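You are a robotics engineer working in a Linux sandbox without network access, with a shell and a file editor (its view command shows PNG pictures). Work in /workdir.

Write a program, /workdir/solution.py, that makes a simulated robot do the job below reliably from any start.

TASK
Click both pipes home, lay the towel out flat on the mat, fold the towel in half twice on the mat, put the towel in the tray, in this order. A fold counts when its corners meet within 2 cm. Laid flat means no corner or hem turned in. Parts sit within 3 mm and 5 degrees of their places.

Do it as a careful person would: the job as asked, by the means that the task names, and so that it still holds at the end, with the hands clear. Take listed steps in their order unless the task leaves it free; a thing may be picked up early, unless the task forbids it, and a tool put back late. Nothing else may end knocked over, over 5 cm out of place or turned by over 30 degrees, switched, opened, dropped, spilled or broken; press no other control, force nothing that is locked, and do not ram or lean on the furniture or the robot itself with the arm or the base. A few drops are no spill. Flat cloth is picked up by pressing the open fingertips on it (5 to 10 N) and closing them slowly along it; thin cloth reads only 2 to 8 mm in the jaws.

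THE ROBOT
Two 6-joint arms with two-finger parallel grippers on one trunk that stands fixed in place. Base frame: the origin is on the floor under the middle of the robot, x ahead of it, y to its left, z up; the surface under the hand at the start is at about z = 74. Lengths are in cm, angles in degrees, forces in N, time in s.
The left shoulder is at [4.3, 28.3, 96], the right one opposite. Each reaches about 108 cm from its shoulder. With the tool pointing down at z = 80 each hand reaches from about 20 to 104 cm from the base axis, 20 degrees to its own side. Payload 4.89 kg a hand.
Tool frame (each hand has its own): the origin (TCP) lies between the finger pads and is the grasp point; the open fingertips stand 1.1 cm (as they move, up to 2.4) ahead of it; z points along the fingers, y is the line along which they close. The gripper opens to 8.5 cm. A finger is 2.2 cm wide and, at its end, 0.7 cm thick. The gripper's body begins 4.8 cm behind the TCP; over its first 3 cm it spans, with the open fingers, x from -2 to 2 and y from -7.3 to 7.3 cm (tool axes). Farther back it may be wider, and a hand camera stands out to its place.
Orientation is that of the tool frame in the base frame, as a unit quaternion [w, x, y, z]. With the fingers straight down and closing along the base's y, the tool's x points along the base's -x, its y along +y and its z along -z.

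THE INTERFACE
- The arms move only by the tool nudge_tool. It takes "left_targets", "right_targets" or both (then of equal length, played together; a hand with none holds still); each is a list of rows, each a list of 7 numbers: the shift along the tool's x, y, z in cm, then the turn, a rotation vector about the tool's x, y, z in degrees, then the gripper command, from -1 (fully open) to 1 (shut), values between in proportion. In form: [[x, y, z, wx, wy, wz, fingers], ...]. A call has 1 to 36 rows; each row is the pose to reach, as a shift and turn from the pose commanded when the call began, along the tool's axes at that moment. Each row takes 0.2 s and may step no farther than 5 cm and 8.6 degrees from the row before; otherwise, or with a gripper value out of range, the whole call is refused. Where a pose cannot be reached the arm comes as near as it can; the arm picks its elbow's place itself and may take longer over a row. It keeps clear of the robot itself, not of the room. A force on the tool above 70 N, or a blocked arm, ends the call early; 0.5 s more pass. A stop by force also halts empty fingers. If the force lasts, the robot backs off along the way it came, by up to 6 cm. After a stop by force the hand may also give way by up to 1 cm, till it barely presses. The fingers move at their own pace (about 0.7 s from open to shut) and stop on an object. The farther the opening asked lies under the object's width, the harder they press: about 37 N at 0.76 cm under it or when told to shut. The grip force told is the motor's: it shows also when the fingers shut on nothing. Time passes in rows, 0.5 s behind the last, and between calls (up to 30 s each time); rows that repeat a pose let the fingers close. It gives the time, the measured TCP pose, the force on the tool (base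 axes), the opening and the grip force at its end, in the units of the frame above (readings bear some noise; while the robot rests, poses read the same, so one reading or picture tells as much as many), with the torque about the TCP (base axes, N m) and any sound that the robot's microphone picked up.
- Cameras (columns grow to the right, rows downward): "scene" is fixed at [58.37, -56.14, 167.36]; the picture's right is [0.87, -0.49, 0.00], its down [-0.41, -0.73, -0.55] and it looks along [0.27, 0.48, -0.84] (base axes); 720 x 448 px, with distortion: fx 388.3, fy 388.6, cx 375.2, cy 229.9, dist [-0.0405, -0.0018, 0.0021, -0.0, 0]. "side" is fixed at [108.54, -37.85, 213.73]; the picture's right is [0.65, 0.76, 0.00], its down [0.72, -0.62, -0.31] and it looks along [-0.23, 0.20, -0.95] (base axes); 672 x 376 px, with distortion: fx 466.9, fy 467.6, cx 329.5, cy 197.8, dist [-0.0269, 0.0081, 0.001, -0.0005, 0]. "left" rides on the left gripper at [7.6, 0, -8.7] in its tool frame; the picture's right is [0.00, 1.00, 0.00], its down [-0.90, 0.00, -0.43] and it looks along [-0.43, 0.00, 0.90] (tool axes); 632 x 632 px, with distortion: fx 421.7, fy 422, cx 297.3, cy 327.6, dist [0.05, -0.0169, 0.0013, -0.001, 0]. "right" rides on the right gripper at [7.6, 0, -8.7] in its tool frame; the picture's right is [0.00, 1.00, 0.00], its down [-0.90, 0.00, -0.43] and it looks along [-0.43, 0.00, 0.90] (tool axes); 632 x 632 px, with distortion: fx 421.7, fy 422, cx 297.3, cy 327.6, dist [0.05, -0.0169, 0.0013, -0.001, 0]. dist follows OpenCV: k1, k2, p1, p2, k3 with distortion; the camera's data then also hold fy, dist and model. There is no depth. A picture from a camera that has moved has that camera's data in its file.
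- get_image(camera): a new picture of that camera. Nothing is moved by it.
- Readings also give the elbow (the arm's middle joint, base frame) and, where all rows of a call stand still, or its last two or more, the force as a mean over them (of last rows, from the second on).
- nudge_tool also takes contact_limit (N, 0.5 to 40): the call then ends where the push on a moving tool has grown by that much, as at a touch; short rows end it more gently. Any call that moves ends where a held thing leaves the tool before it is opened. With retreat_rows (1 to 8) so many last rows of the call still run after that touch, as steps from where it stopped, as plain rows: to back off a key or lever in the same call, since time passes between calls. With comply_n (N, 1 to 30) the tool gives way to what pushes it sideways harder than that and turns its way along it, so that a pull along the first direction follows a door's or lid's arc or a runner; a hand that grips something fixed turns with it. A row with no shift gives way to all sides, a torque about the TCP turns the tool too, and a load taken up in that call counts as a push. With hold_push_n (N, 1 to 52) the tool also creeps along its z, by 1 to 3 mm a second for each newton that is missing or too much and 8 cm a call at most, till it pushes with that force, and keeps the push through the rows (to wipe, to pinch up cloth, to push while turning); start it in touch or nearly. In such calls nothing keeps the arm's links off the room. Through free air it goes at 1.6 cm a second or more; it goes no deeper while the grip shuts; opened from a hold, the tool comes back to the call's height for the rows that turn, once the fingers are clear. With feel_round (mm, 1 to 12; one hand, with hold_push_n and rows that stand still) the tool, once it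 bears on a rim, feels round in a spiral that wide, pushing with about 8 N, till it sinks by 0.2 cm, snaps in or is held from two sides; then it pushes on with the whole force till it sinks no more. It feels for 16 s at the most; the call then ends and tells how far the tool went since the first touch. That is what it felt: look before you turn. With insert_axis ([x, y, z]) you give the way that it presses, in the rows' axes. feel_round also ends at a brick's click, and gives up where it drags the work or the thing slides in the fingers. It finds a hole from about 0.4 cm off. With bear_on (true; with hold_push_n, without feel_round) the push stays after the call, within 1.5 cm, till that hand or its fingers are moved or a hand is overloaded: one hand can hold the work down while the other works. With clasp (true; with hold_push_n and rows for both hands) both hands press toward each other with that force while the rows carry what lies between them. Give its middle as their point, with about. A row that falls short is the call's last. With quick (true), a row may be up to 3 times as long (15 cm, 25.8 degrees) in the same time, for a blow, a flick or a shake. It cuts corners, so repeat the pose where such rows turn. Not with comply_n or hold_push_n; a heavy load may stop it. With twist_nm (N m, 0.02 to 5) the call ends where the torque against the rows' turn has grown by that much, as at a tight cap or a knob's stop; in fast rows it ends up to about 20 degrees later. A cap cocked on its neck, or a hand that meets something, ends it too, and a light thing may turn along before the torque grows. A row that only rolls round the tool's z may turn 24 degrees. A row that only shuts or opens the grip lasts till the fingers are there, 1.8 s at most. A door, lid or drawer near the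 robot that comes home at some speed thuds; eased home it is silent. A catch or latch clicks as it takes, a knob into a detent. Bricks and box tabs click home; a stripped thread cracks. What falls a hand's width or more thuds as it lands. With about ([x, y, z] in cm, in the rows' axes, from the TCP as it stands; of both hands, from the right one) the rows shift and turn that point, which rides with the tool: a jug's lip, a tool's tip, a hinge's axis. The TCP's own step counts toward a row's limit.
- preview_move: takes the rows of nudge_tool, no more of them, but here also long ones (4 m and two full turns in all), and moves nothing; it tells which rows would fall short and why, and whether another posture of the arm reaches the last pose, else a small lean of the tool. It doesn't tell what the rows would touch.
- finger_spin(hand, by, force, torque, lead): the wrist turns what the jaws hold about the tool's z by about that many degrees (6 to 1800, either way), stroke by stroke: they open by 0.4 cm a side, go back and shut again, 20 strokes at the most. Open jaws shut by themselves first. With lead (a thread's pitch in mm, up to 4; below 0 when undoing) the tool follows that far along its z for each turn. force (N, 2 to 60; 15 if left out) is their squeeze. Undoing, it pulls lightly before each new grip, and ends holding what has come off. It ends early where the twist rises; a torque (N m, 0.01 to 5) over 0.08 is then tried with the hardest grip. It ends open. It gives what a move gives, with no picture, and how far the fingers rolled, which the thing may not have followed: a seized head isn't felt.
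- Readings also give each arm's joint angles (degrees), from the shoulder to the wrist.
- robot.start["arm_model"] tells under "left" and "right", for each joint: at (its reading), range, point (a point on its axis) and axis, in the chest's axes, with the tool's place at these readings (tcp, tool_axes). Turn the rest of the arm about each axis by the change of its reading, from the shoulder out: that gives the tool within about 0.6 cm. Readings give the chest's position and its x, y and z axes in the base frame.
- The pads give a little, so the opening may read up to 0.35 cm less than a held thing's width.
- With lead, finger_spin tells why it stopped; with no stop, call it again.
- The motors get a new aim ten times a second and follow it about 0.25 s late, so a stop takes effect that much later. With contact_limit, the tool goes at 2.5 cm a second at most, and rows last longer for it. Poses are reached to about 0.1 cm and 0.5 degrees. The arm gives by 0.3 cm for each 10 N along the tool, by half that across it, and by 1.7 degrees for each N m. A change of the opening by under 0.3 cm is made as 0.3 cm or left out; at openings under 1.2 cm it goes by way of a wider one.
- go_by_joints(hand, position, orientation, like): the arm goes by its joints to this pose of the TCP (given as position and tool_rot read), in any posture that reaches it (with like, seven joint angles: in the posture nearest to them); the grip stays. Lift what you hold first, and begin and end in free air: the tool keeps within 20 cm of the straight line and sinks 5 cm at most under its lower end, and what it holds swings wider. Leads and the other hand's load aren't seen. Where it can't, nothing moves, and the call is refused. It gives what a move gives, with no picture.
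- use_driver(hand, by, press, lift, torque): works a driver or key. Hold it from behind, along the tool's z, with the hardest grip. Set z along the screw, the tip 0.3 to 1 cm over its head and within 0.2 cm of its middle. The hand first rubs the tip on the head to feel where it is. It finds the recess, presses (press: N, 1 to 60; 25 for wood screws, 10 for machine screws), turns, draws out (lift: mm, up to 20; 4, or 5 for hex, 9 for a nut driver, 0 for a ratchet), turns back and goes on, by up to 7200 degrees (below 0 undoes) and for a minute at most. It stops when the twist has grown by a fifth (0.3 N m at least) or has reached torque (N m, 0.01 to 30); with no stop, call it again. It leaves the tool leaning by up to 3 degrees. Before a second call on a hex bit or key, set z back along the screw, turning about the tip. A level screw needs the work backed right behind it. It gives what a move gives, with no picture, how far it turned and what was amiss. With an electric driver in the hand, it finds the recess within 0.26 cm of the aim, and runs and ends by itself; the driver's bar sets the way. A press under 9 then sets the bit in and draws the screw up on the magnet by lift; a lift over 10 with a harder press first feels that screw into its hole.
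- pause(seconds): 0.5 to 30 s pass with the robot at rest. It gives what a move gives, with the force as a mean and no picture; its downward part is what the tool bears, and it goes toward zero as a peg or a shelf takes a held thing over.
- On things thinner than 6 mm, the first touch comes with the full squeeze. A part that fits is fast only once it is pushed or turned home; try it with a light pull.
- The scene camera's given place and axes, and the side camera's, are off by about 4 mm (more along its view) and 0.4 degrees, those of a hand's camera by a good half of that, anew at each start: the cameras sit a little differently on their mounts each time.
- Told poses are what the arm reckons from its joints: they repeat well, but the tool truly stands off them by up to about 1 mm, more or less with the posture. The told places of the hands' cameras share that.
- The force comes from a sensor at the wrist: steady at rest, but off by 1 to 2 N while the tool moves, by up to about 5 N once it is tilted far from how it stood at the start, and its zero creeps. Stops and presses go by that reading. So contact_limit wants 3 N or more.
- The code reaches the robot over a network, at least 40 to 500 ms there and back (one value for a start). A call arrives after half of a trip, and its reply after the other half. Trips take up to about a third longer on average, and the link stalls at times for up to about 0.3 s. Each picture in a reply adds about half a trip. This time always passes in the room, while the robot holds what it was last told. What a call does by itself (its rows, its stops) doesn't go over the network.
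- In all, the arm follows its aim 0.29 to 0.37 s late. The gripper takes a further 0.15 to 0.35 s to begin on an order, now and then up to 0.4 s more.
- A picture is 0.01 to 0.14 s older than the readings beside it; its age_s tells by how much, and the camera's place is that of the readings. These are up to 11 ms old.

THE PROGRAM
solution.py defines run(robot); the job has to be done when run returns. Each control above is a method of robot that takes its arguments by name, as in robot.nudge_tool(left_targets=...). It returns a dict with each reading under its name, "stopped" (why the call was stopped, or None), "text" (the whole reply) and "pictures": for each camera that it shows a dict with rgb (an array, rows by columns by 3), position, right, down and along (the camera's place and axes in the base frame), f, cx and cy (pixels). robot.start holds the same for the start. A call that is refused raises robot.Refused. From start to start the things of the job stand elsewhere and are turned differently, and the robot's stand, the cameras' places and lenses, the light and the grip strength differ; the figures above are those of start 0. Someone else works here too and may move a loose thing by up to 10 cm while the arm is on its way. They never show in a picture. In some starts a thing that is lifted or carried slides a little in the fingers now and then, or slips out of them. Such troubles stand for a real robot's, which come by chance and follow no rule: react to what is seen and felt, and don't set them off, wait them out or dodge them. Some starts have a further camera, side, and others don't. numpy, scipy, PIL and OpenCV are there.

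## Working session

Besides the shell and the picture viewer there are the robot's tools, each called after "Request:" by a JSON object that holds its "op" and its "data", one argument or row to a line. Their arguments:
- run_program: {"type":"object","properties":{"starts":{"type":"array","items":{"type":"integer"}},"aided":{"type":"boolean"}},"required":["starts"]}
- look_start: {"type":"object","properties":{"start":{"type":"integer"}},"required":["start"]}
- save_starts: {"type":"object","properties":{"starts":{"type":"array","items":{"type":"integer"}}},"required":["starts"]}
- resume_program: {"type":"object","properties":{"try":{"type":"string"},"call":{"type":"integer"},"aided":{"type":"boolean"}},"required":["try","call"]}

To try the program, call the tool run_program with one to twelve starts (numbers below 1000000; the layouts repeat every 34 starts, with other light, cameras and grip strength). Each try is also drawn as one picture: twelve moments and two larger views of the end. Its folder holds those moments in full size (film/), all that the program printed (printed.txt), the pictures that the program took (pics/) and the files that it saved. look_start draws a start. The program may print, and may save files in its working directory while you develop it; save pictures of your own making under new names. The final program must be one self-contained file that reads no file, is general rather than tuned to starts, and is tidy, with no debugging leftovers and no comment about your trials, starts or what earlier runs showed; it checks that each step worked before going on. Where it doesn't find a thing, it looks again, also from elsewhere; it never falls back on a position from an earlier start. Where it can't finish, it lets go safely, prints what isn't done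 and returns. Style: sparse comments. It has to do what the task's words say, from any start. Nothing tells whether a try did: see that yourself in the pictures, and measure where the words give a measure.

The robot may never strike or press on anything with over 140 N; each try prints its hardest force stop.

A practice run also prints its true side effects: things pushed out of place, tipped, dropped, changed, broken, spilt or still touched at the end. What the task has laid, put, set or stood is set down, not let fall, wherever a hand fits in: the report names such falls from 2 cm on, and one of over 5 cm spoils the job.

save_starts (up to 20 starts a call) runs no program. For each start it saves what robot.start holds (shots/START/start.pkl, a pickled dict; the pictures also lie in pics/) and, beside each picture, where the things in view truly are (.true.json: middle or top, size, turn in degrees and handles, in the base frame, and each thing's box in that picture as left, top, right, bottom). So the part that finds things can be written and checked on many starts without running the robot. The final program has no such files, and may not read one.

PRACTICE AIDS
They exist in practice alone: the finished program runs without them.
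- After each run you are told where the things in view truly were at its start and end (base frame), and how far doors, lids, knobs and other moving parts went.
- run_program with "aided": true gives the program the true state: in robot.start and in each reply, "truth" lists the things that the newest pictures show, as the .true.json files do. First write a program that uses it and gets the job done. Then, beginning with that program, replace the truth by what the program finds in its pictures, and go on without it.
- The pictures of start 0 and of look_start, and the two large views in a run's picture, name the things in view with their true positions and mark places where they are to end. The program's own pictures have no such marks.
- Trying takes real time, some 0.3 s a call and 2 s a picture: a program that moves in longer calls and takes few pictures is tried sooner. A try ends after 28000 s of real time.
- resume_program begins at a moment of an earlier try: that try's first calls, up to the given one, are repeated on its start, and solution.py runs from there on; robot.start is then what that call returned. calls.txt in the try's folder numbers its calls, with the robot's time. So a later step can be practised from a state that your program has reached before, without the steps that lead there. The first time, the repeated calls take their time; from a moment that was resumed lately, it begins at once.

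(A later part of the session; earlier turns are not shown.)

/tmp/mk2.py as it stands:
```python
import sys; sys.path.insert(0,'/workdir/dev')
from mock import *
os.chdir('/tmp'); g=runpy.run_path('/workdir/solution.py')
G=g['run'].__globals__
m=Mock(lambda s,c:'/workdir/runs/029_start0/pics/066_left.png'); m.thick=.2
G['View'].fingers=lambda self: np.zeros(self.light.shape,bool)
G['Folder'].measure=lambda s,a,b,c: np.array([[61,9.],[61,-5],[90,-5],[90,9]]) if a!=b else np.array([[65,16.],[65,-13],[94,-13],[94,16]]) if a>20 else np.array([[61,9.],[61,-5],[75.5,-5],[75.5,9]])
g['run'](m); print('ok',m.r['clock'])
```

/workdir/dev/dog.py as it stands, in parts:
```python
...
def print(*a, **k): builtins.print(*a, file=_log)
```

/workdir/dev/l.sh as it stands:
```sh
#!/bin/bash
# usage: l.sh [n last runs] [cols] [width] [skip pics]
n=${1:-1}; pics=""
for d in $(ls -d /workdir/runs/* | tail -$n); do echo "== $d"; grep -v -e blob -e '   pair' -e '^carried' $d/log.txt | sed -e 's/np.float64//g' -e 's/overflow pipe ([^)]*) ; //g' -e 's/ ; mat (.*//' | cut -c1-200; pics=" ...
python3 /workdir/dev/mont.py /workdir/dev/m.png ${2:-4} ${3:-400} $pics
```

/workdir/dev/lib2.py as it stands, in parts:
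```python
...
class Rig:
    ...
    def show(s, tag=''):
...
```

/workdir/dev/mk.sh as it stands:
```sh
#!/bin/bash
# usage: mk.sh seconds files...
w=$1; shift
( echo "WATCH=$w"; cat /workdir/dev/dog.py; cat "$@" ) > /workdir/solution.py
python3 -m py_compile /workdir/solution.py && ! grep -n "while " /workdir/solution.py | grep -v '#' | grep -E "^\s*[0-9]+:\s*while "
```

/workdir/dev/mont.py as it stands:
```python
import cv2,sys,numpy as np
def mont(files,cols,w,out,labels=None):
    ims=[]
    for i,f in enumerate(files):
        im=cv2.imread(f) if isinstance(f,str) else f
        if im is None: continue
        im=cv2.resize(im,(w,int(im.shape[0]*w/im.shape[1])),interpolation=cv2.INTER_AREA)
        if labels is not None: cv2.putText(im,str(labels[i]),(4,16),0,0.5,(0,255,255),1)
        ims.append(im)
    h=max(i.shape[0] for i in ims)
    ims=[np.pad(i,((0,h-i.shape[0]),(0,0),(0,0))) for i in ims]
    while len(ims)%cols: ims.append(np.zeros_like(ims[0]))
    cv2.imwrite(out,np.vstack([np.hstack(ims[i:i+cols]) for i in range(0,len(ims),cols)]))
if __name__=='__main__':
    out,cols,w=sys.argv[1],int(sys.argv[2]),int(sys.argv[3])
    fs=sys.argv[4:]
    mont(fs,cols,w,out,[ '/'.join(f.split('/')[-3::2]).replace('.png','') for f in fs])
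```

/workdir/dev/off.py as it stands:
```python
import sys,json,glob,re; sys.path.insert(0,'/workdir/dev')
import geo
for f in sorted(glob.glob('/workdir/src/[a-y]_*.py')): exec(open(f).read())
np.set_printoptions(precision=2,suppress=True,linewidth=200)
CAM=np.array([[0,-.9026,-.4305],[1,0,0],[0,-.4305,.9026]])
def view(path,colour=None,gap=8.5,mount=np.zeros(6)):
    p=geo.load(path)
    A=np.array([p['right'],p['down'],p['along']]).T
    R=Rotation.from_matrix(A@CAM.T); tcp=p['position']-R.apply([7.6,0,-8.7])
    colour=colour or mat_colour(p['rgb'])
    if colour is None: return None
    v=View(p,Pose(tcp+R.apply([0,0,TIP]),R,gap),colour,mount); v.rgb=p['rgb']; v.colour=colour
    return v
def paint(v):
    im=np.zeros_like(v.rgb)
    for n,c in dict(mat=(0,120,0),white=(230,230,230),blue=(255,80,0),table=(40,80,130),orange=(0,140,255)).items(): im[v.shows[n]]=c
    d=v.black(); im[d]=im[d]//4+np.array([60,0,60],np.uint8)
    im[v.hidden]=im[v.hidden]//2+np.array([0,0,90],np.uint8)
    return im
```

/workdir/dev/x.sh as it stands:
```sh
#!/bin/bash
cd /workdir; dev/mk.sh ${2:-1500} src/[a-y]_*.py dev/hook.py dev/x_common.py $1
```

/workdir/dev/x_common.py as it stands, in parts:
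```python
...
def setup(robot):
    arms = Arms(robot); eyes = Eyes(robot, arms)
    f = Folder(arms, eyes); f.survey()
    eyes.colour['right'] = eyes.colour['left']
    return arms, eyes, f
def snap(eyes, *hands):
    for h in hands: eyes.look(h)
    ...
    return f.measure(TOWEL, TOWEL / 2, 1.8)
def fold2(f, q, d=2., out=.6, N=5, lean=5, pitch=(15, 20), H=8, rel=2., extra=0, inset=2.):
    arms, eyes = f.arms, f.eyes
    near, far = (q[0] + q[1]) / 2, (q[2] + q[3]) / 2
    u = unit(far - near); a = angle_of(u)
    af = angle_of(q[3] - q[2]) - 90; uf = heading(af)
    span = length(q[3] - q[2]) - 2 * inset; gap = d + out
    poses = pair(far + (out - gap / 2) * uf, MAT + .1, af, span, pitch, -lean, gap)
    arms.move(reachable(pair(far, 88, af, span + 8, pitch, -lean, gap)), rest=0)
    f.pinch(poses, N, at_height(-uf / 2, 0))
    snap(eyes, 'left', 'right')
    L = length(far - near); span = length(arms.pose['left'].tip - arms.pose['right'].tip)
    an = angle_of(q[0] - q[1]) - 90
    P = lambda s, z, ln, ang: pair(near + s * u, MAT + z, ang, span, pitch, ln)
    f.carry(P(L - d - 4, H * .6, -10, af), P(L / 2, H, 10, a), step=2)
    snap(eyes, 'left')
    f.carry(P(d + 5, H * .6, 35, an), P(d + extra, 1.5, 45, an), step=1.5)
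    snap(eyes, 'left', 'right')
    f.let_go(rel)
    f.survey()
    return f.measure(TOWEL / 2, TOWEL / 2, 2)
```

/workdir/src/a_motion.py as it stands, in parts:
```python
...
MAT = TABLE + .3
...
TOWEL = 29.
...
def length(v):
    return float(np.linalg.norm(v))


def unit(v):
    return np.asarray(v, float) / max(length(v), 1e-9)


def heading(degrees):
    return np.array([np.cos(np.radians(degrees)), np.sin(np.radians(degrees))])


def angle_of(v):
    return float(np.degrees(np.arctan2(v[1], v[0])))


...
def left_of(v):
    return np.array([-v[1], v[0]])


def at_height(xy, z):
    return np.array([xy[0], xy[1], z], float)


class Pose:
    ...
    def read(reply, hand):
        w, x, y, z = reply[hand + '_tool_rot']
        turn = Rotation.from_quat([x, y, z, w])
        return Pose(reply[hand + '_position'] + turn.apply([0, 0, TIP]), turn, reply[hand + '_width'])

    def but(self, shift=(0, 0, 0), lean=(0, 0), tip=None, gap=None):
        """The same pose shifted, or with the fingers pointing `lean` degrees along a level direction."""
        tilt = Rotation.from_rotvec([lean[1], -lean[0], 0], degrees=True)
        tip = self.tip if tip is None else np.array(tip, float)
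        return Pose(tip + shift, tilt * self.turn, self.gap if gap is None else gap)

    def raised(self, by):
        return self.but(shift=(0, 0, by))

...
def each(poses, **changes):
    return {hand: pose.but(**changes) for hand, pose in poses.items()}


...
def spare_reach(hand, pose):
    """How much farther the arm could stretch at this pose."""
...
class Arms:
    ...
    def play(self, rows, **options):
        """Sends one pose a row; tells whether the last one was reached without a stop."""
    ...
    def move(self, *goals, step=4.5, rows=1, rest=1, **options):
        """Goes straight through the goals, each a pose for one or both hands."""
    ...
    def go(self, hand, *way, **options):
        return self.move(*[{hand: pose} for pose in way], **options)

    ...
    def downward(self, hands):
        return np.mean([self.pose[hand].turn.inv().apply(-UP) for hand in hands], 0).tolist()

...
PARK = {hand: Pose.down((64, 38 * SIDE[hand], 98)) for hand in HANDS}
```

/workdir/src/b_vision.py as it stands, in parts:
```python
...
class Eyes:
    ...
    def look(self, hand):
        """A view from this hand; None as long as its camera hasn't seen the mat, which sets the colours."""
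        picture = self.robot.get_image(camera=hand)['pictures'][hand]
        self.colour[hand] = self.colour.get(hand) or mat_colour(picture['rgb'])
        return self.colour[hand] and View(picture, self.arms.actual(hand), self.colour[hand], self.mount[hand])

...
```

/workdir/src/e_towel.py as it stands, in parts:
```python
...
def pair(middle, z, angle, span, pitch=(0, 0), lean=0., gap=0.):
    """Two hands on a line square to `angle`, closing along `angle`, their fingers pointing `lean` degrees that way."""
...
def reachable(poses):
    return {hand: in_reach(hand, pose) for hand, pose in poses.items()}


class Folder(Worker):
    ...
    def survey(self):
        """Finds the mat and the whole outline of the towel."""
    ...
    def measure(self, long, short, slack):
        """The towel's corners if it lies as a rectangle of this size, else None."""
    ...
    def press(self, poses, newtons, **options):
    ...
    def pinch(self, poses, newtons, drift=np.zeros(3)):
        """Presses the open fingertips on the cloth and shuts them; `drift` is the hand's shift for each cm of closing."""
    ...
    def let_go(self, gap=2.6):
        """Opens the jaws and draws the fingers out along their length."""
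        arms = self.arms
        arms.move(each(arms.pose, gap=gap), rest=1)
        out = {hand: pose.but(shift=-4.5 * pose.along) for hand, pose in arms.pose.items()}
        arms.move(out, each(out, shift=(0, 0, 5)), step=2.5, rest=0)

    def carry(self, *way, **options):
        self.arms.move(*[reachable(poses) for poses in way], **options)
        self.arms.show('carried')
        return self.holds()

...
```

Request:
{"op": "resume_program", "data": {
  "try": "029_start0",
  "call": 51,
  "aided": true
}}

```text
start 0: the program ran to its end; ended at 163 s after 32 calls; force stops 0; side effects: none; picture: runs/030_start0/film.png
truly, at the start (base frame, cm): overflow pipe middle [94.2, -23.0, 76.6], turned 177.0 degrees; overflow pipe middle [93.8, -30.0, 76.6], turned 177.0 degrees; towel middle [77.6, 34.7, 75.7], its own corners [[74.4, 43.0, 74.1], [81.9, 38.4, 74.1], [79.9, 20.9, 74.5], [66.4, 36.3, 74.2]], 32% lying open; mat top [79.0, 1.7, 74.3], turned -90.0 degrees; wet tray top [73.1, -32.8, 74.4], turned -90.0 degrees; tray middle [76.0, -32.8, 75.4], turned -90.0 degrees; pipe holder middle [94.0, -26.5, 74.8], turned -93.0 degrees
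truly, at the end (base frame, cm): overflow pipe middle [94.2, -23.0, 76.6], turned 177.0 degrees; overflow pipe middle [93.8, -30.0, 76.6], turned 177.0 degrees; towel middle [69.2, 1.7, 74.7], its own corners [[61.5, -4.9, 74.9], [61.9, -5.9, 74.8], [61.4, -5.8, 74.7], [75.2, 3.6, 76.7]], 27% lying open; mat top [79.0, 1.7, 74.3], turned -90.0 degrees; wet tray top [73.1, -32.8, 74.4], turned -90.0 degrees; tray middle [76.0, -32.8, 75.4], turned -90.0 degrees; pipe holder middle [94.0, -26.5, 74.8], turned -93.0 degrees
```

```bash
cd /workdir; dev/l.sh 1 4 470
```

```text
== /workdir/runs/030_start0
      TRUTH 102.1 towel ([[94.0, 18.6, 74.7], [95.5, -10.7, 74.4], [65.9, -12.5, 74.4], [64.6, 16.4, 74.4]], 'top', 75.4, 'D', [29.3, 29.7, 28.9, 29.5, 41.9, 41.1])
measure [[64.8, 16.2], [66.3, -13.0], [95.3, -11.1], [93.9, 18.0]] sides [29.3 29.1 29.1 29.2] diag 40.9 41.5 strays [0.5 0.3] area 850
pinched t 116.1 | l [79.27, 15.05, 75.61] F[-0.3, -0.2, -0.6] w0.19 | r [80.89, -10.13, 75.73] F[0.4, -0.3, -0.5] w0.24  
   NOT ARRIVED 128.9 None {'left': [0.1, -1.7, -6.6], 'right': [-0.1, -1.0, -5.9]}
      TRUTH 136.1 towel ([[90.8, -6.7, 75.3], [61.8, -5.7, 74.9], [61.2, -5.6, 74.9], [90.7, -6.3, 74.9]], 'top', 75.4, 'D', [29.0, 0.6, 29.5, 0.6, 29.6, 28.9])
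measure [[61.6, 9.1], [61.3, -5.6], [90.7, -6.8], [91.2, 7.9]] sides [14.7 29.5 14.6 29.7] diag 33.2 32.8 strays [0.2 0.3] area 434
pinched t 148.4 | l [89.44, 5.97, 76.03] F[-0.3, -0.7, -0.7] w0.17 | r [89.1, -4.71, 76.25] F[0.8, -0.2, 0.1] w0.17  
      TRUTH 148.4 towel ([[89.1, -6.4, 77.0], [62.2, -5.8, 74.9], [61.6, -5.7, 74.9], [90.3, -5.7, 75.2]], 'top', 77.2, 'D', [27.0, 0.6, 28.7, 2.3, 27.6, 28.1]) ; leaflet ([114.5, -23.3, 87.3], 0, -81
      TRUTH 151.5 towel ([[75.7, -5.8, 83.0], [62.2, -5.8, 74.9], [61.6, -5.7, 74.9], [85.2, 2.2, 74.4]], 'top', 83.3, 'D', [15.7, 0.6, 24.9, 15.1, 16.3, 24.4])
      TRUTH 154.7 towel ([[62.7, -5.3, 76.4], [62.1, -5.8, 74.8], [61.5, -5.8, 74.9], [75.5, 3.4, 76.9]], 'top', 76.9, 'D', [1.8, 0.6, 16.9, 15.5, 2.0, 16.4])
      TRUTH 154.7 towel ([[62.7, -5.3, 76.5], [62.1, -5.8, 74.8], [61.5, -5.8, 74.9], [75.5, 3.4, 76.9]], 'top', 76.9, 'D', [1.9, 0.6, 16.9, 15.5, 2.1, 16.4])
      TRUTH 162.7 towel ([[61.5, -4.9, 74.9], [61.9, -5.9, 74.8], [61.4, -5.8, 74.7], [75.2, 3.6, 76.7]], 'top', 76.7, 'D', [1.1, 0.5, 16.8, 16.2, 0.9, 16.5])
measure [[61.3, 9.1], [61.4, -5.8], [76.4, -5.8], [76.3, 9.0]] sides [14.9 14.9 14.8 15. ] diag 21.2 20.9 strays [0.3 0.4] area 222
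```

View /workdir/dev/m.png

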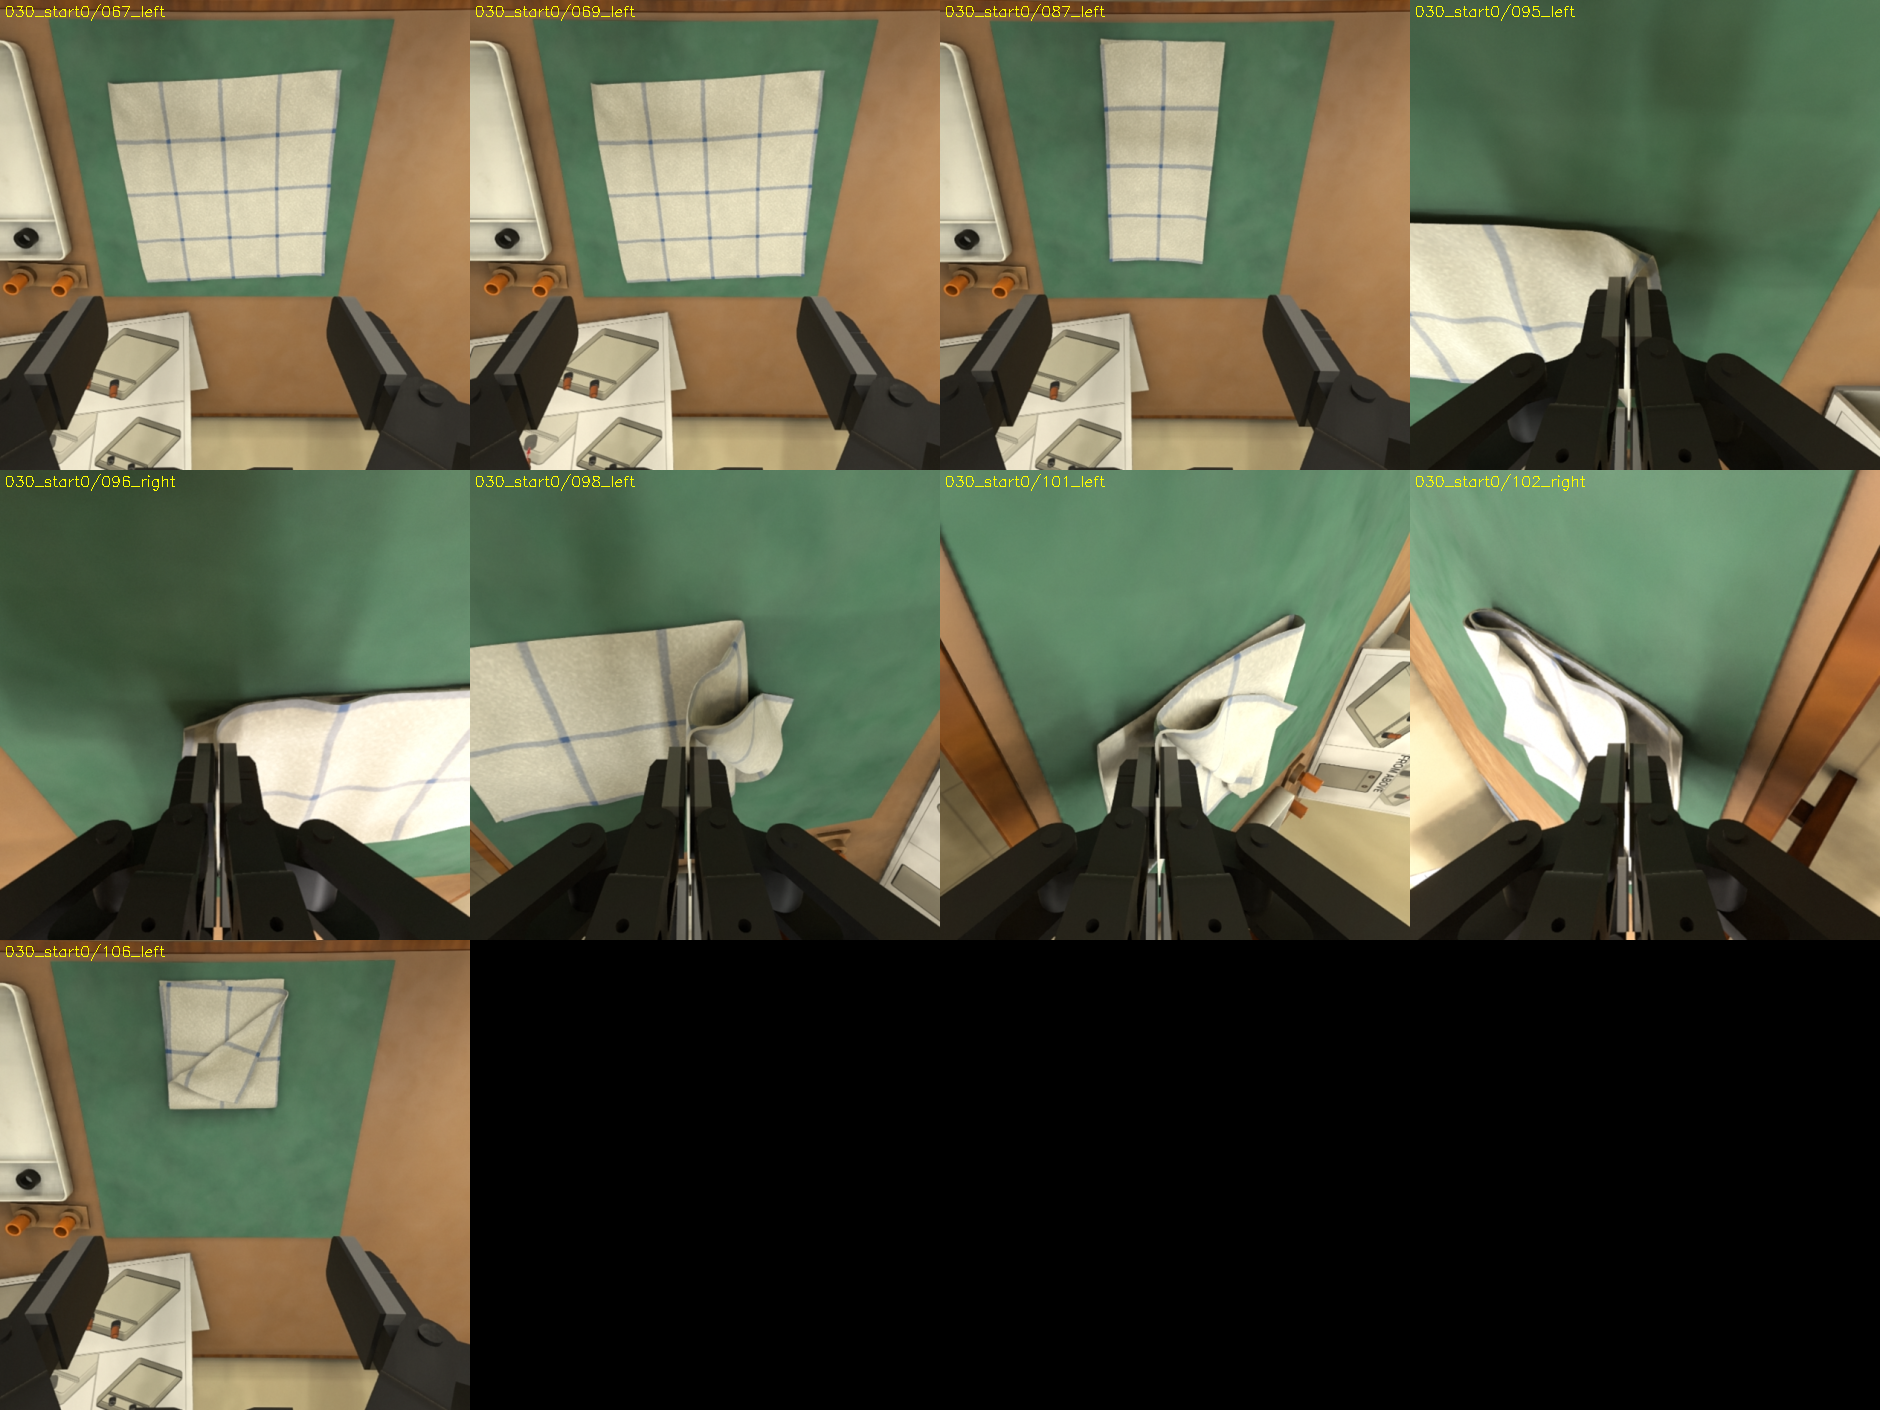

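```bash
cd /workdir; grep -n get_image runs/030_start0/calls.txt | tail -8; cat >> dev/x_common.py <<'E'
def trial(f, q, d=2., out=.6, N=5, lean=8, pitch=0, inset=2., lean2=None, tag=''):
    arms, eyes = f.arms, f.eyes
    an = angle_of(q[0] - q[1]) - 90; u = heading(an); gap = d + out
    spot = q[1] + inset * left_of(u) + (gap / 2 - out) * u
    pose = pair(spot, MAT + .1, an, 0, (0, pitch), lean, gap)['right']
    arms.move({'left': PARK['left'], 'right': pose.raised(12)}, rest=0)
    f.press({'right': pose}, N)
    arms.show('pressed')
    gaps = [*np.arange(gap - .35, 1.25, -.35), 0, 0, 0]
    base = arms.pose['right']; more = 0 if lean2 is None else lean2 - lean
    rows = {'right': [base.but(gap=g, shift=at_height(u / 2, 0) * (gap - max(g, .6)), lean=u * more * min(1, (gap - g) / (gap - 1.2))) for g in gaps]}
    arms.play(rows, hold_push_n=N, insert_axis=arms.downward(['right']))
    arms.go('right', arms.pose['right'].but(shift=at_height(1.2 * u, 3.5)), step=1)
    arms.show(f'TRIAL d{d} out{out} N{N} lean{lean}-{lean2} pitch{pitch}'); eyes.look('right')
    arms.go('right', pose.but(tip=at_height(spot + .6 * u, MAT + 1), lean=30 * u, gap=0), step=1)
    p = arms.pose['right']; arms.go('right', p.but(gap=2)); arms.go('right', p.but(gap=2, shift=-4.5 * p.along), step=2.5)
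    f.survey()
    return f.measure(TOWEL, TOWEL / 2, 3)
E
cat > dev/x1.py <<'E'
def run(robot):
    arms, eyes, f = setup(robot)
    q = f.measure(TOWEL, TOWEL/2, 2)
    for k in (dict(lean=8), dict(lean=12, N=8), dict(lean=8, d=3, lean2=14), dict(lean=10, pitch=15)):
        q = trial(f, q, **k)
        if q is None: break
E
dev/x.sh dev/x1.py; python3 /tmp/mk2.py
```

```text
53:53 102.2 s get_image
66:66 136.2 s get_image
73:73 148.5 s get_image
74:74 148.7 s get_image
76:76 151.6 s get_image
78:78 154.8 s get_image
79:79 155.0 s get_image
83:83 162.8 s get_image
ok 84.3
```

Request:
{"op": "resume_program", "data": {
  "try": "030_start0",
  "call": 66,
  "aided": true
}}

```text
start 0: the program ran to its end; ended at 231 s after 54 calls; force stops 0; side effects: none; picture: runs/031_start0/film.png
truly, at the start (base frame, cm): overflow pipe middle [94.2, -23.0, 76.6], turned 177.0 degrees; overflow pipe middle [93.8, -30.0, 76.6], turned 177.0 degrees; towel middle [77.6, 34.7, 75.7], its own corners [[74.4, 43.0, 74.1], [81.9, 38.4, 74.1], [79.9, 20.9, 74.5], [66.4, 36.3, 74.2]], 32% lying open; mat top [79.0, 1.7, 74.3], turned -90.0 degrees; wet tray top [73.1, -32.8, 74.4], turned -90.0 degrees; tray middle [76.0, -32.8, 75.4], turned -90.0 degrees; pipe holder middle [94.0, -26.5, 74.8], turned -93.0 degrees
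truly, at the end (base frame, cm): overflow pipe middle [94.2, -23.0, 76.6], turned 177.0 degrees; overflow pipe middle [93.8, -30.0, 76.6], turned 177.0 degrees; towel middle [75.6, 0.3, 74.6], its own corners [[90.0, -7.5, 75.2], [62.1, -5.9, 77.2], [62.6, -6.1, 75.6], [90.3, -6.7, 74.8]], 50% lying open; mat top [79.0, 1.7, 74.3], turned -90.0 degrees; wet tray top [73.1, -32.8, 74.4], turned -90.0 degrees; tray middle [76.0, -32.8, 75.4], turned -90.0 degrees; pipe holder middle [94.0, -26.5, 74.8], turned -93.0 degrees
```

```bash
cd /workdir; dev/l.sh 1 4 470 2
```

```text
== /workdir/runs/031_start0
      TRUTH 137.6 towel ([[90.8, -6.7, 75.3], [61.8, -5.7, 74.9], [61.2, -5.6, 74.9], [90.7, -6.3, 74.9]], 'top', 75.4, 'D', [29.0, 0.6, 29.5, 0.6, 29.6, 28.9])
measure [[61.6, 9.1], [61.3, -5.6], [90.7, -6.8], [91.2, 7.9]] sides [14.7 29.5 14.7 29.6] diag 33.2 32.8 strays [0.2 0.3] area 435
pressed t 146.5 | r [62.23, -3.59, 74.53] F[-0.2, -0.7, 4.7] w2.59  
TRIAL d2.0 out0.6 N5 lean8-None pitch0 t 151.2 | r [64.46, -3.64, 77.9] F[0.5, -0.6, -0.5] w0.24  
      TRUTH 151.2 towel ([[90.8, -6.6, 75.3], [64.3, -5.5, 78.9], [64.3, -5.7, 78.3], [90.7, -6.2, 74.9]], 'top', 78.9, 'D', [26.8, 0.6, 26.6, 0.6, 26.7, 26.7])
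      TRUTH 162.0 towel ([[90.8, -6.7, 75.3], [61.8, -5.9, 75.7], [61.9, -5.6, 75.3], [90.7, -6.3, 74.9]], 'top', 75.8, 'D', [29.0, 0.5, 28.8, 0.6, 28.9, 28.9])
measure [[61.4, 8.8], [61.9, -6.0], [90.7, -6.7], [91.2, 8.0]] sides [14.8 28.8 14.7 29.8] diag 33.1 32.5 strays [0.4 0.4] area 431
pressed t 170.3 | r [62.56, -3.94, 74.69] F[-0.2, -1.5, 7.1] w2.64  
TRIAL d2.0 out0.6 N8 lean12-None pitch0 t 174.1 | r [64.71, -3.87, 77.63] F[0.8, -0.6, -0.4] w0.24  
      TRUTH 174.1 towel ([[90.8, -6.7, 75.3], [64.5, -5.9, 79.0], [64.5, -5.7, 78.7], [90.7, -6.3, 74.9]], 'top', 79.2, 'D', [26.6, 0.4, 26.5, 0.6, 26.5, 26.5])
      TRUTH 184.6 towel ([[90.8, -6.7, 75.3], [61.8, -6.0, 75.6], [61.9, -5.8, 75.2], [90.7, -6.3, 74.9]], 'top', 75.6, 'D', [29.0, 0.5, 28.8, 0.6, 28.9, 28.9])
measure [[61.4, 8.7], [61.7, -6.0], [90.7, -6.7], [91.2, 8.0]] sides [14.7 29.  14.7 29.8] diag 33.1 32.6 strays [0.4 0.4] area 432
pressed t 193.7 | r [62.86, -3.98, 74.53] F[0.0, -0.8, 4.9] w3.6  
TRIAL d3 out0.6 N5 lean8-14 pitch0 t 198.1 | r [65.54, -3.94, 78.08] F[0.8, -0.6, -0.6] w0.24  
      TRUTH 198.1 towel ([[91.0, -6.6, 75.3], [65.0, -5.4, 80.2], [65.2, -5.9, 79.2], [90.8, -6.2, 74.9]], 'top', 80.2, 'D', [26.5, 1.1, 26.0, 0.6, 26.1, 26.4])
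      TRUTH 208.0 towel ([[90.3, -7.4, 75.2], [61.3, -6.1, 75.6], [61.7, -6.1, 75.0], [90.4, -6.6, 74.8]], 'top', 75.8, 'D', [29.0, 0.7, 28.7, 0.9, 28.6, 29.1])
measure [[61.1, 8.5], [61.4, -6.3], [90.3, -7.4], [90.7, 7.2]] sides [14.9 28.9 14.6 29.7] diag 33.2 32.3 strays [0.5 0.5] area 430
pressed t 216.0 | r [62.05, -4.31, 74.89] F[0.6, -0.2, 5.3] w2.64  
TRIAL d2.0 out0.6 N5 lean10-None pitch15 t 220.5 | r [64.2, -4.31, 78.12] F[1.3, -0.3, 0.2] w0.24  
      TRUTH 220.5 towel ([[90.1, -7.5, 75.3], [64.0, -6.0, 79.5], [64.2, -5.9, 77.8], [90.3, -6.7, 74.8]], 'top', 79.6, 'D', [26.5, 1.7, 26.3, 1.0, 26.1, 26.7])
      TRUTH 230.8 towel ([[90.0, -7.5, 75.2], [62.1, -5.9, 77.2], [62.6, -6.1, 75.6], [90.3, -6.7, 74.8]], 'top', 77.2, 'D', [28.0, 1.7, 27.7, 0.9, 27.4, 28.3])
measure [[60.8, 8.5], [61.2, -6.5], [90.1, -7.6], [90.6, 7.0]] sides [15.  28.9 14.5 29.8] diag 33.4 32.3 strays [0.7 0.5] area 431
```

View /workdir/dev/m.png

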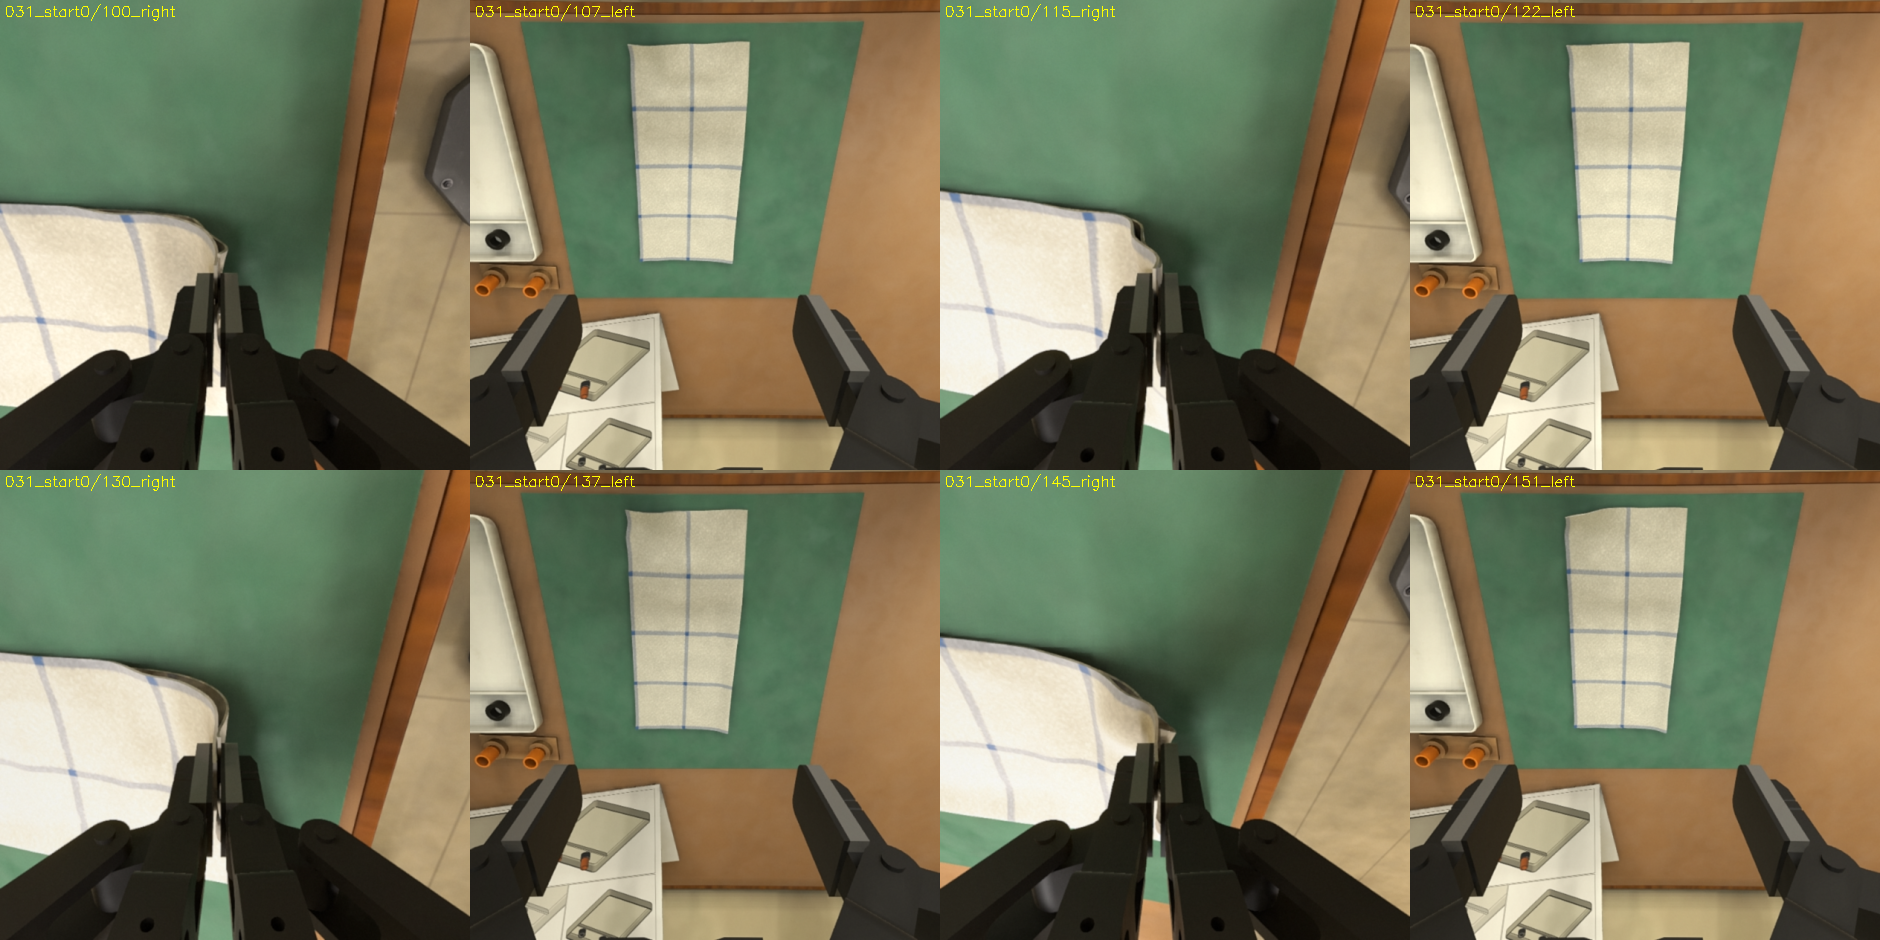

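```bash
cd /workdir; cat > /tmp/t1.py <<'E'
exec(open('/workdir/dev/off.py').read())
for tip in ((89,-4.7),(88.3,-8),(88.3,-11)):
    print(tip,[[round(spare_reach('right',pair(np.array(tip),MAT,0,0,(0,p),-l)['right']),1) for p in (0,10,15,20,25,30)] for l in (8,14)])
for tip in ((89,6),(88.3,2.6),(88.3,-.4)):
    print(tip,[[round(spare_reach('left',pair(np.array(tip),MAT,0,0,(p,0),-l)['left']),1) for p in (15,20,25,30,35)] for l in (8,14)])
E
python3 /tmp/t1.py | sed 's/np.float64//g'
python3 - <<'E'
p='/workdir/dev/x_common.py'; s=open(p).read()
s=s.replace("def fold2(f, q, d=2., out=.6, N=5, lean=5,","def fold2(f, q, d=2., out=.6, N=5, lean=8, lean2=13,")
s=s.replace("""    f.pinch(poses, N, at_height(-uf / 2, 0))
    snap(eyes, 'left', 'right')""","""    scoop(f, poses, N, -uf, lean2 - lean)
    snap(eyes, 'right')""")
s=s.replace("""    snap(eyes, 'left')
    f.carry(P(d + 5""","""    snap(eyes, 'right')
    f.carry(P(d + 5""")
s=s.replace("""    snap(eyes, 'left', 'right')
    f.let_go(rel)""","""    snap(eyes, 'right')
    f.let_go(rel)""")
s+='''
def scoop(f, poses, N, u, more):
    arms = f.arms
    f.press(poses, N); arms.show('pressed')
    gap = poses['right'].gap
    gaps = [*np.arange(gap - .35, 1.25, -.35), 0, 0, 0]
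    rows = {h: [arms.pose[h].but(gap=g, shift=at_height(u / 2, 0) * (gap - max(g, .6)), lean=u * more * min(1, (gap - g) / (gap - 1.2))) for g in gaps] for h in poses}
    arms.play(rows, hold_push_n=N, insert_axis=arms.downward(poses))
    arms.move({h: arms.pose[h].but(shift=at_height(2 * u, 3.5)) for h in poses}, step=1)
    arms.show('scooped')
'''
s=s.replace("f.carry(P(L - d - 4, H * .6, -10, af), P(L / 2, H, 10, a), step=2)","f.carry(P(L - d - 6, H * .8, -5, af), P(L / 2, H, 10, a), step=2)")
open(p,'w').write(s)
E
cat > dev/x1.py <<'E'
def run(robot):
    arms, eyes, f = setup(robot)
    q = f.measure(TOWEL, TOWEL/2, 2)
    q = fold2(f, q, pitch=(25, 27))
E
dev/x.sh dev/x1.py; python3 /tmp/mk2.py
```

```text
(89, -4.7) [[-2.0, -0.1, 0.8, 1.6, 2.4, 3.2], [-4.8, -2.9, -1.9, -1.0, -0.1, 0.7]]
(88.3, -8) [[-0.1, 1.6, 2.5, 3.2, 4.0, 4.7], [-2.9, -1.1, -0.3, 0.6, 1.4, 2.2]]
(88.3, -11) [[1.0, 2.6, 3.3, 4.0, 4.7, 5.3], [-1.9, -0.2, 0.5, 1.3, 2.1, 2.8]]
(89, 6) [[1.2, 2.0, 2.8, 3.5, 4.2], [-1.5, -0.6, 0.2, 1.0, 1.8]]
(88.3, 2.6) [[0.7, 1.6, 2.5, 3.3, 4.0], [-2.0, -1.0, -0.1, 0.9, 1.7]]
(88.3, -0.4) [[-0.4, 0.6, 1.5, 2.4, 3.2], [-3.0, -2.0, -1.0, -0.0, 0.9]]
ok 26.0
```

Request:
{"op": "resume_program", "data": {
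  "try": "030_start0",
  "call": 66,
  "aided": true
}}

```text
start 0: the program ran to its end; ended at 163 s after 17 calls; force stops 0; side effects: none; picture: runs/032_start0/film.png
truly, at the start (base frame, cm): overflow pipe middle [94.2, -23.0, 76.6], turned 177.0 degrees; overflow pipe middle [93.8, -30.0, 76.6], turned 177.0 degrees; towel middle [77.6, 34.7, 75.7], its own corners [[74.4, 43.0, 74.1], [81.9, 38.4, 74.1], [79.9, 20.9, 74.5], [66.4, 36.3, 74.2]], 32% lying open; mat top [79.0, 1.7, 74.3], turned -90.0 degrees; wet tray top [73.1, -32.8, 74.4], turned -90.0 degrees; tray middle [76.0, -32.8, 75.4], turned -90.0 degrees; pipe holder middle [94.0, -26.5, 74.8], turned -93.0 degrees
truly, at the end (base frame, cm): overflow pipe middle [94.2, -23.0, 76.6], turned 177.0 degrees; overflow pipe middle [93.8, -30.0, 76.6], turned 177.0 degrees; towel middle [68.5, 1.0, 74.7], its own corners [[62.0, -5.9, 74.8], [60.5, -6.3, 74.9], [60.4, -6.3, 74.8], [72.8, 1.6, 75.4]], 27% lying open; mat top [79.0, 1.7, 74.3], turned -90.0 degrees; wet tray top [73.1, -32.8, 74.4], turned -90.0 degrees; tray middle [76.0, -32.8, 75.4], turned -90.0 degrees; pipe holder middle [94.0, -26.5, 74.8], turned -93.0 degrees
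```

```bash
cd /workdir; dev/l.sh 1 4 470 2
```

```text
== /workdir/runs/032_start0
      TRUTH 137.6 towel ([[90.8, -6.7, 75.3], [61.8, -5.7, 74.9], [61.2, -5.6, 74.9], [90.7, -6.3, 74.9]], 'top', 75.4, 'D', [29.0, 0.6, 29.5, 0.6, 29.6, 28.9])
measure [[61.6, 9.1], [61.3, -5.6], [90.7, -6.7], [91.2, 7.9]] sides [14.6 29.4 14.7 29.7] diag 33.1 32.8 strays [0.1 0.4] area 435
pressed t 145.9 | l [90.55, 5.96, 74.98] F[-0.4, -1.5, 5.7] w2.59 | r [90.28, -4.81, 75.02] F[0.5, -0.2, 4.8] w2.59  
scooped t 149.5 | l [87.66, 6.04, 78.16] F[0.1, -0.9, -0.5] w0.17 | r [87.29, -4.67, 78.47] F[1.6, -0.4, 0.6] w0.17  
      TRUTH 149.5 towel ([[87.1, -6.5, 78.1], [61.9, -5.7, 74.9], [61.3, -5.7, 74.9], [90.4, -5.4, 74.7]], 'top', 79.0, 'D', [25.4, 0.6, 29.1, 4.9, 26.0, 28.5]) ; leaflet ([114.5, -23.3, 87.3], 0, -81
      TRUTH 152.1 towel ([[75.9, -6.0, 81.8], [61.9, -5.7, 74.9], [61.3, -5.7, 74.9], [83.6, 1.7, 74.4]], 'top', 82.7, 'D', [15.6, 0.6, 23.5, 13.2, 16.2, 22.9])
      TRUTH 155.3 towel ([[63.5, -5.5, 75.3], [61.8, -5.8, 74.9], [61.2, -5.8, 74.9], [73.9, 2.1, 75.7]], 'top', 76.6, 'D', [1.8, 0.6, 15.0, 12.9, 2.4, 14.5])
      TRUTH 162.8 towel ([[62.0, -5.9, 74.8], [60.5, -6.3, 74.9], [60.4, -6.3, 74.8], [72.8, 1.6, 75.4]], 'top', 76.4, 'D', [1.6, 0.1, 14.7, 13.2, 1.6, 14.6])
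measure [[60.4, 8.6], [60.4, -6.5], [75.5, -6.5], [75.9, 8.2]] sides [15.1 15.2 14.8 15.4] diag 21.4 21.4 strays [0.4 0.3] area 228
```

View /workdir/dev/m.png

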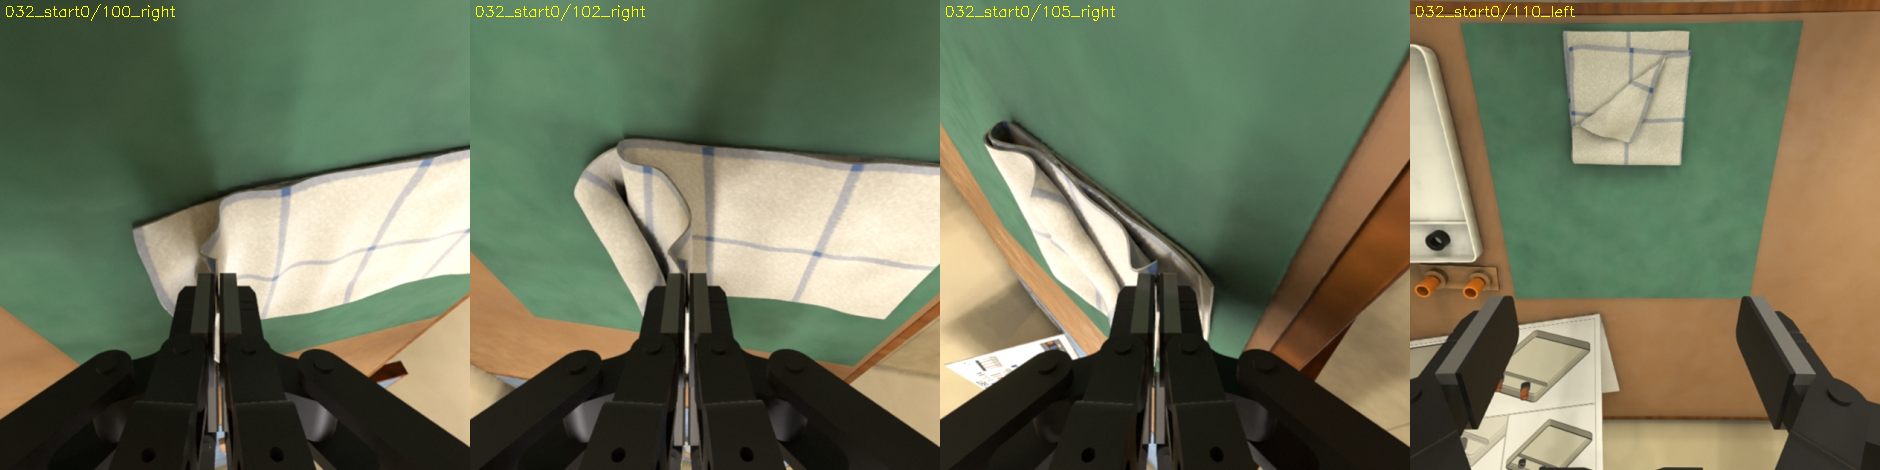

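```bash
cd /workdir; cat > /tmp/t1.py <<'E'
exec(open('/workdir/dev/off.py').read())
for a in (0,-6,-12):
  for cy in (-3,-6,-9):
    u=heading(a); n=left_of(u)
    C=np.array([60.6+14.7*u[0]+7.3*abs(n[0]),cy])
    far=C+14*u
    R=[round(spare_reach('right',pair(far,MAT,a,10.6,(0,p),-l)['right']),1) for p,l in ((0,8),(0,12),(8,12))]
    L=[round(spare_reach('left',pair(far,MAT,a,10.6,(p,0),-l)['left']),1) for p,l in ((25,4),(35,4),(25,8),(35,8))]
    way=heading(a-90); end=C-5.5*way; start=end+18*way
    F=[round(spare_reach('left',pair(start,MAT+14,a-90,25,(p,0),l)['left']),1) for p,l in ((0,35),(-12,35),(-20,35))]
    E=round(spare_reach('right',pair(end,MAT+1.4,a-90,25,(0,0),45)['right']),1)
    print(a,C.round(1),'R',R,'L',L,'start',start.round(1),F,E)
E
python3 /tmp/t1.py | sed 's/np.float64//g'
```

```text
0 [75.3 -3. ] R [-0.9, -2.8, -1.4] L [3.1, 4.4, 1.4, 3.0] start [ 75.3 -15.5] [-0.5, 3.8, 6.2] 6.1
0 [75.3 -6. ] R [0.1, -1.8, -0.5] L [2.0, 3.6, 0.4, 2.1] start [ 75.3 -18.5] [-1.9, 2.3, 4.5] 8.4
0 [75.3 -9. ] R [1.1, -0.8, 0.3] L [1.0, 2.6, -0.6, 1.1] start [ 75.3 -21.5] [-3.4, 0.6, 2.8] 10.7
-6 [76. -3.] R [-0.3, -2.1, -0.4] L [0.2, 1.3, -1.5, -0.3] start [ 74.7 -15.4] [-1.9, 2.8, 5.4] 2.7
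-6 [76. -6.] R [0.7, -1.1, 0.4] L [-0.8, 0.4, -2.5, -1.2] start [ 74.7 -18.4] [-3.3, 1.3, 3.8] 4.9
-6 [76. -9.] R [1.6, -0.3, 1.2] L [-1.9, -0.6, -3.6, -2.1] start [ 74.7 -21.4] [-4.8, -0.4, 2.1] 7.2
-12 [76.5 -3. ] R [0.6, -1.1, 0.9] L [-2.3, -1.6, -4.1, -3.3] start [ 73.9 -15.2] [-3.0, 2.0, 4.9] -0.5
-12 [76.5 -6. ] R [1.5, -0.2, 1.7] L [-3.3, -2.6, -5.1, -4.2] start [ 73.9 -18.2] [-4.5, 0.5, 3.2] 1.7
-12 [76.5 -9. ] R [2.4, 0.6, 2.4] L [-4.5, -3.6, -6.2, -5.2] start [ 73.9 -21.2] [-6.0, -1.2, 1.5] 3.9
```

```bash
cd /workdir; cat >> dev/x_common.py <<'E'
def fold2n(f, q, d=2.2, out=.6, N=5, lean=8, lean2=13, pitch=(25, 0), pitch2=(28, 20), H=9, rel=3., back=1.2, z=2.2, inset=2., endlean=-12):
    arms, eyes = f.arms, f.eyes
    near, far = (q[0] + q[1]) / 2, (q[2] + q[3]) / 2
    u = unit(far - near); a = angle_of(u)
    an = angle_of(q[0] - q[1]) - 90; un = heading(an); af = angle_of(q[3] - q[2]) - 90
    span = length(q[0] - q[1]) - 2 * inset; gap = d + out
    poses = pair(near + (gap / 2 - out) * un, MAT + .1, an, span, pitch, lean, gap)
    arms.move(reachable(pair(near, 88, an, span + 8, pitch, lean, gap)), rest=0)
    scoop(f, poses, N, un, lean2 - lean)
    snap(eyes, 'right')
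    L = length(far - near); span = length(arms.pose['left'].tip - arms.pose['right'].tip)
    mid = tuple((np.array(pitch) + pitch2) / 2)
    f.carry(pair(near + (d + 6) * u, MAT + .8 * H, an, span, pitch, 5), pair(near + L / 2 * u, MAT + H, a, span, mid, -5),
            pair(far - (d + back + 4) * u, MAT + H * .65, af, span, pitch2, endlean), pair(far - (d + back) * u, MAT + z, af, span, pitch2, endlean), step=1.8)
    arms.show('over'); snap(eyes, 'right')
    arms.move({h: p.but(gap=rel, shift=at_height(u * rel * .4, 0)) for h, p in arms.pose.items()}, rows=3, rest=1)
    snap(eyes, 'right')
    arms.move(reachable(each(arms.pose, shift=at_height(.5 * u, 3))), reachable(each(arms.pose, shift=at_height(-2 * u, 9))), step=1.5, rest=0)
    f.survey()
    return f.measure(TOWEL / 2, TOWEL / 2, 2)
E
cat > dev/x1.py <<'E'
def run(robot):
    arms, eyes, f = setup(robot)
    q = f.measure(TOWEL, TOWEL/2, 2)
    q = fold2n(f, q)
E
dev/x.sh dev/x1.py; python3 /tmp/mk2.py
```

```text
ok 26.1
```

Request:
{"op": "resume_program", "data": {
  "try": "030_start0",
  "call": 66,
  "aided": true
}}

```text
start 0: the program ran to its end; ended at 163 s after 16 calls; force stops 0; side effects: none; picture: runs/033_start0/film.png
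truly, at the start (base frame, cm): overflow pipe middle [94.2, -23.0, 76.6], turned 177.0 degrees; overflow pipe middle [93.8, -30.0, 76.6], turned 177.0 degrees; towel middle [77.6, 34.7, 75.7], its own corners [[74.4, 43.0, 74.1], [81.9, 38.4, 74.1], [79.9, 20.9, 74.5], [66.4, 36.3, 74.2]], 32% lying open; mat top [79.0, 1.7, 74.3], turned -90.0 degrees; wet tray top [73.1, -32.8, 74.4], turned -90.0 degrees; tray middle [76.0, -32.8, 75.4], turned -90.0 degrees; pipe holder middle [94.0, -26.5, 74.8], turned -93.0 degrees
truly, at the end (base frame, cm): overflow pipe middle [94.2, -23.0, 76.6], turned 177.0 degrees; overflow pipe middle [93.8, -30.0, 76.6], turned 177.0 degrees; towel middle [83.3, 0.5, 74.7], its own corners [[91.5, -6.5, 75.2], [89.3, -6.9, 74.8], [88.4, -6.8, 74.9], [91.3, -6.1, 74.8]], 27% lying open; mat top [79.0, 1.7, 74.3], turned -90.0 degrees; wet tray top [73.1, -32.8, 74.4], turned -90.0 degrees; tray middle [76.0, -32.8, 75.4], turned -90.0 degrees; pipe holder middle [94.0, -26.5, 74.8], turned -93.0 degrees
```

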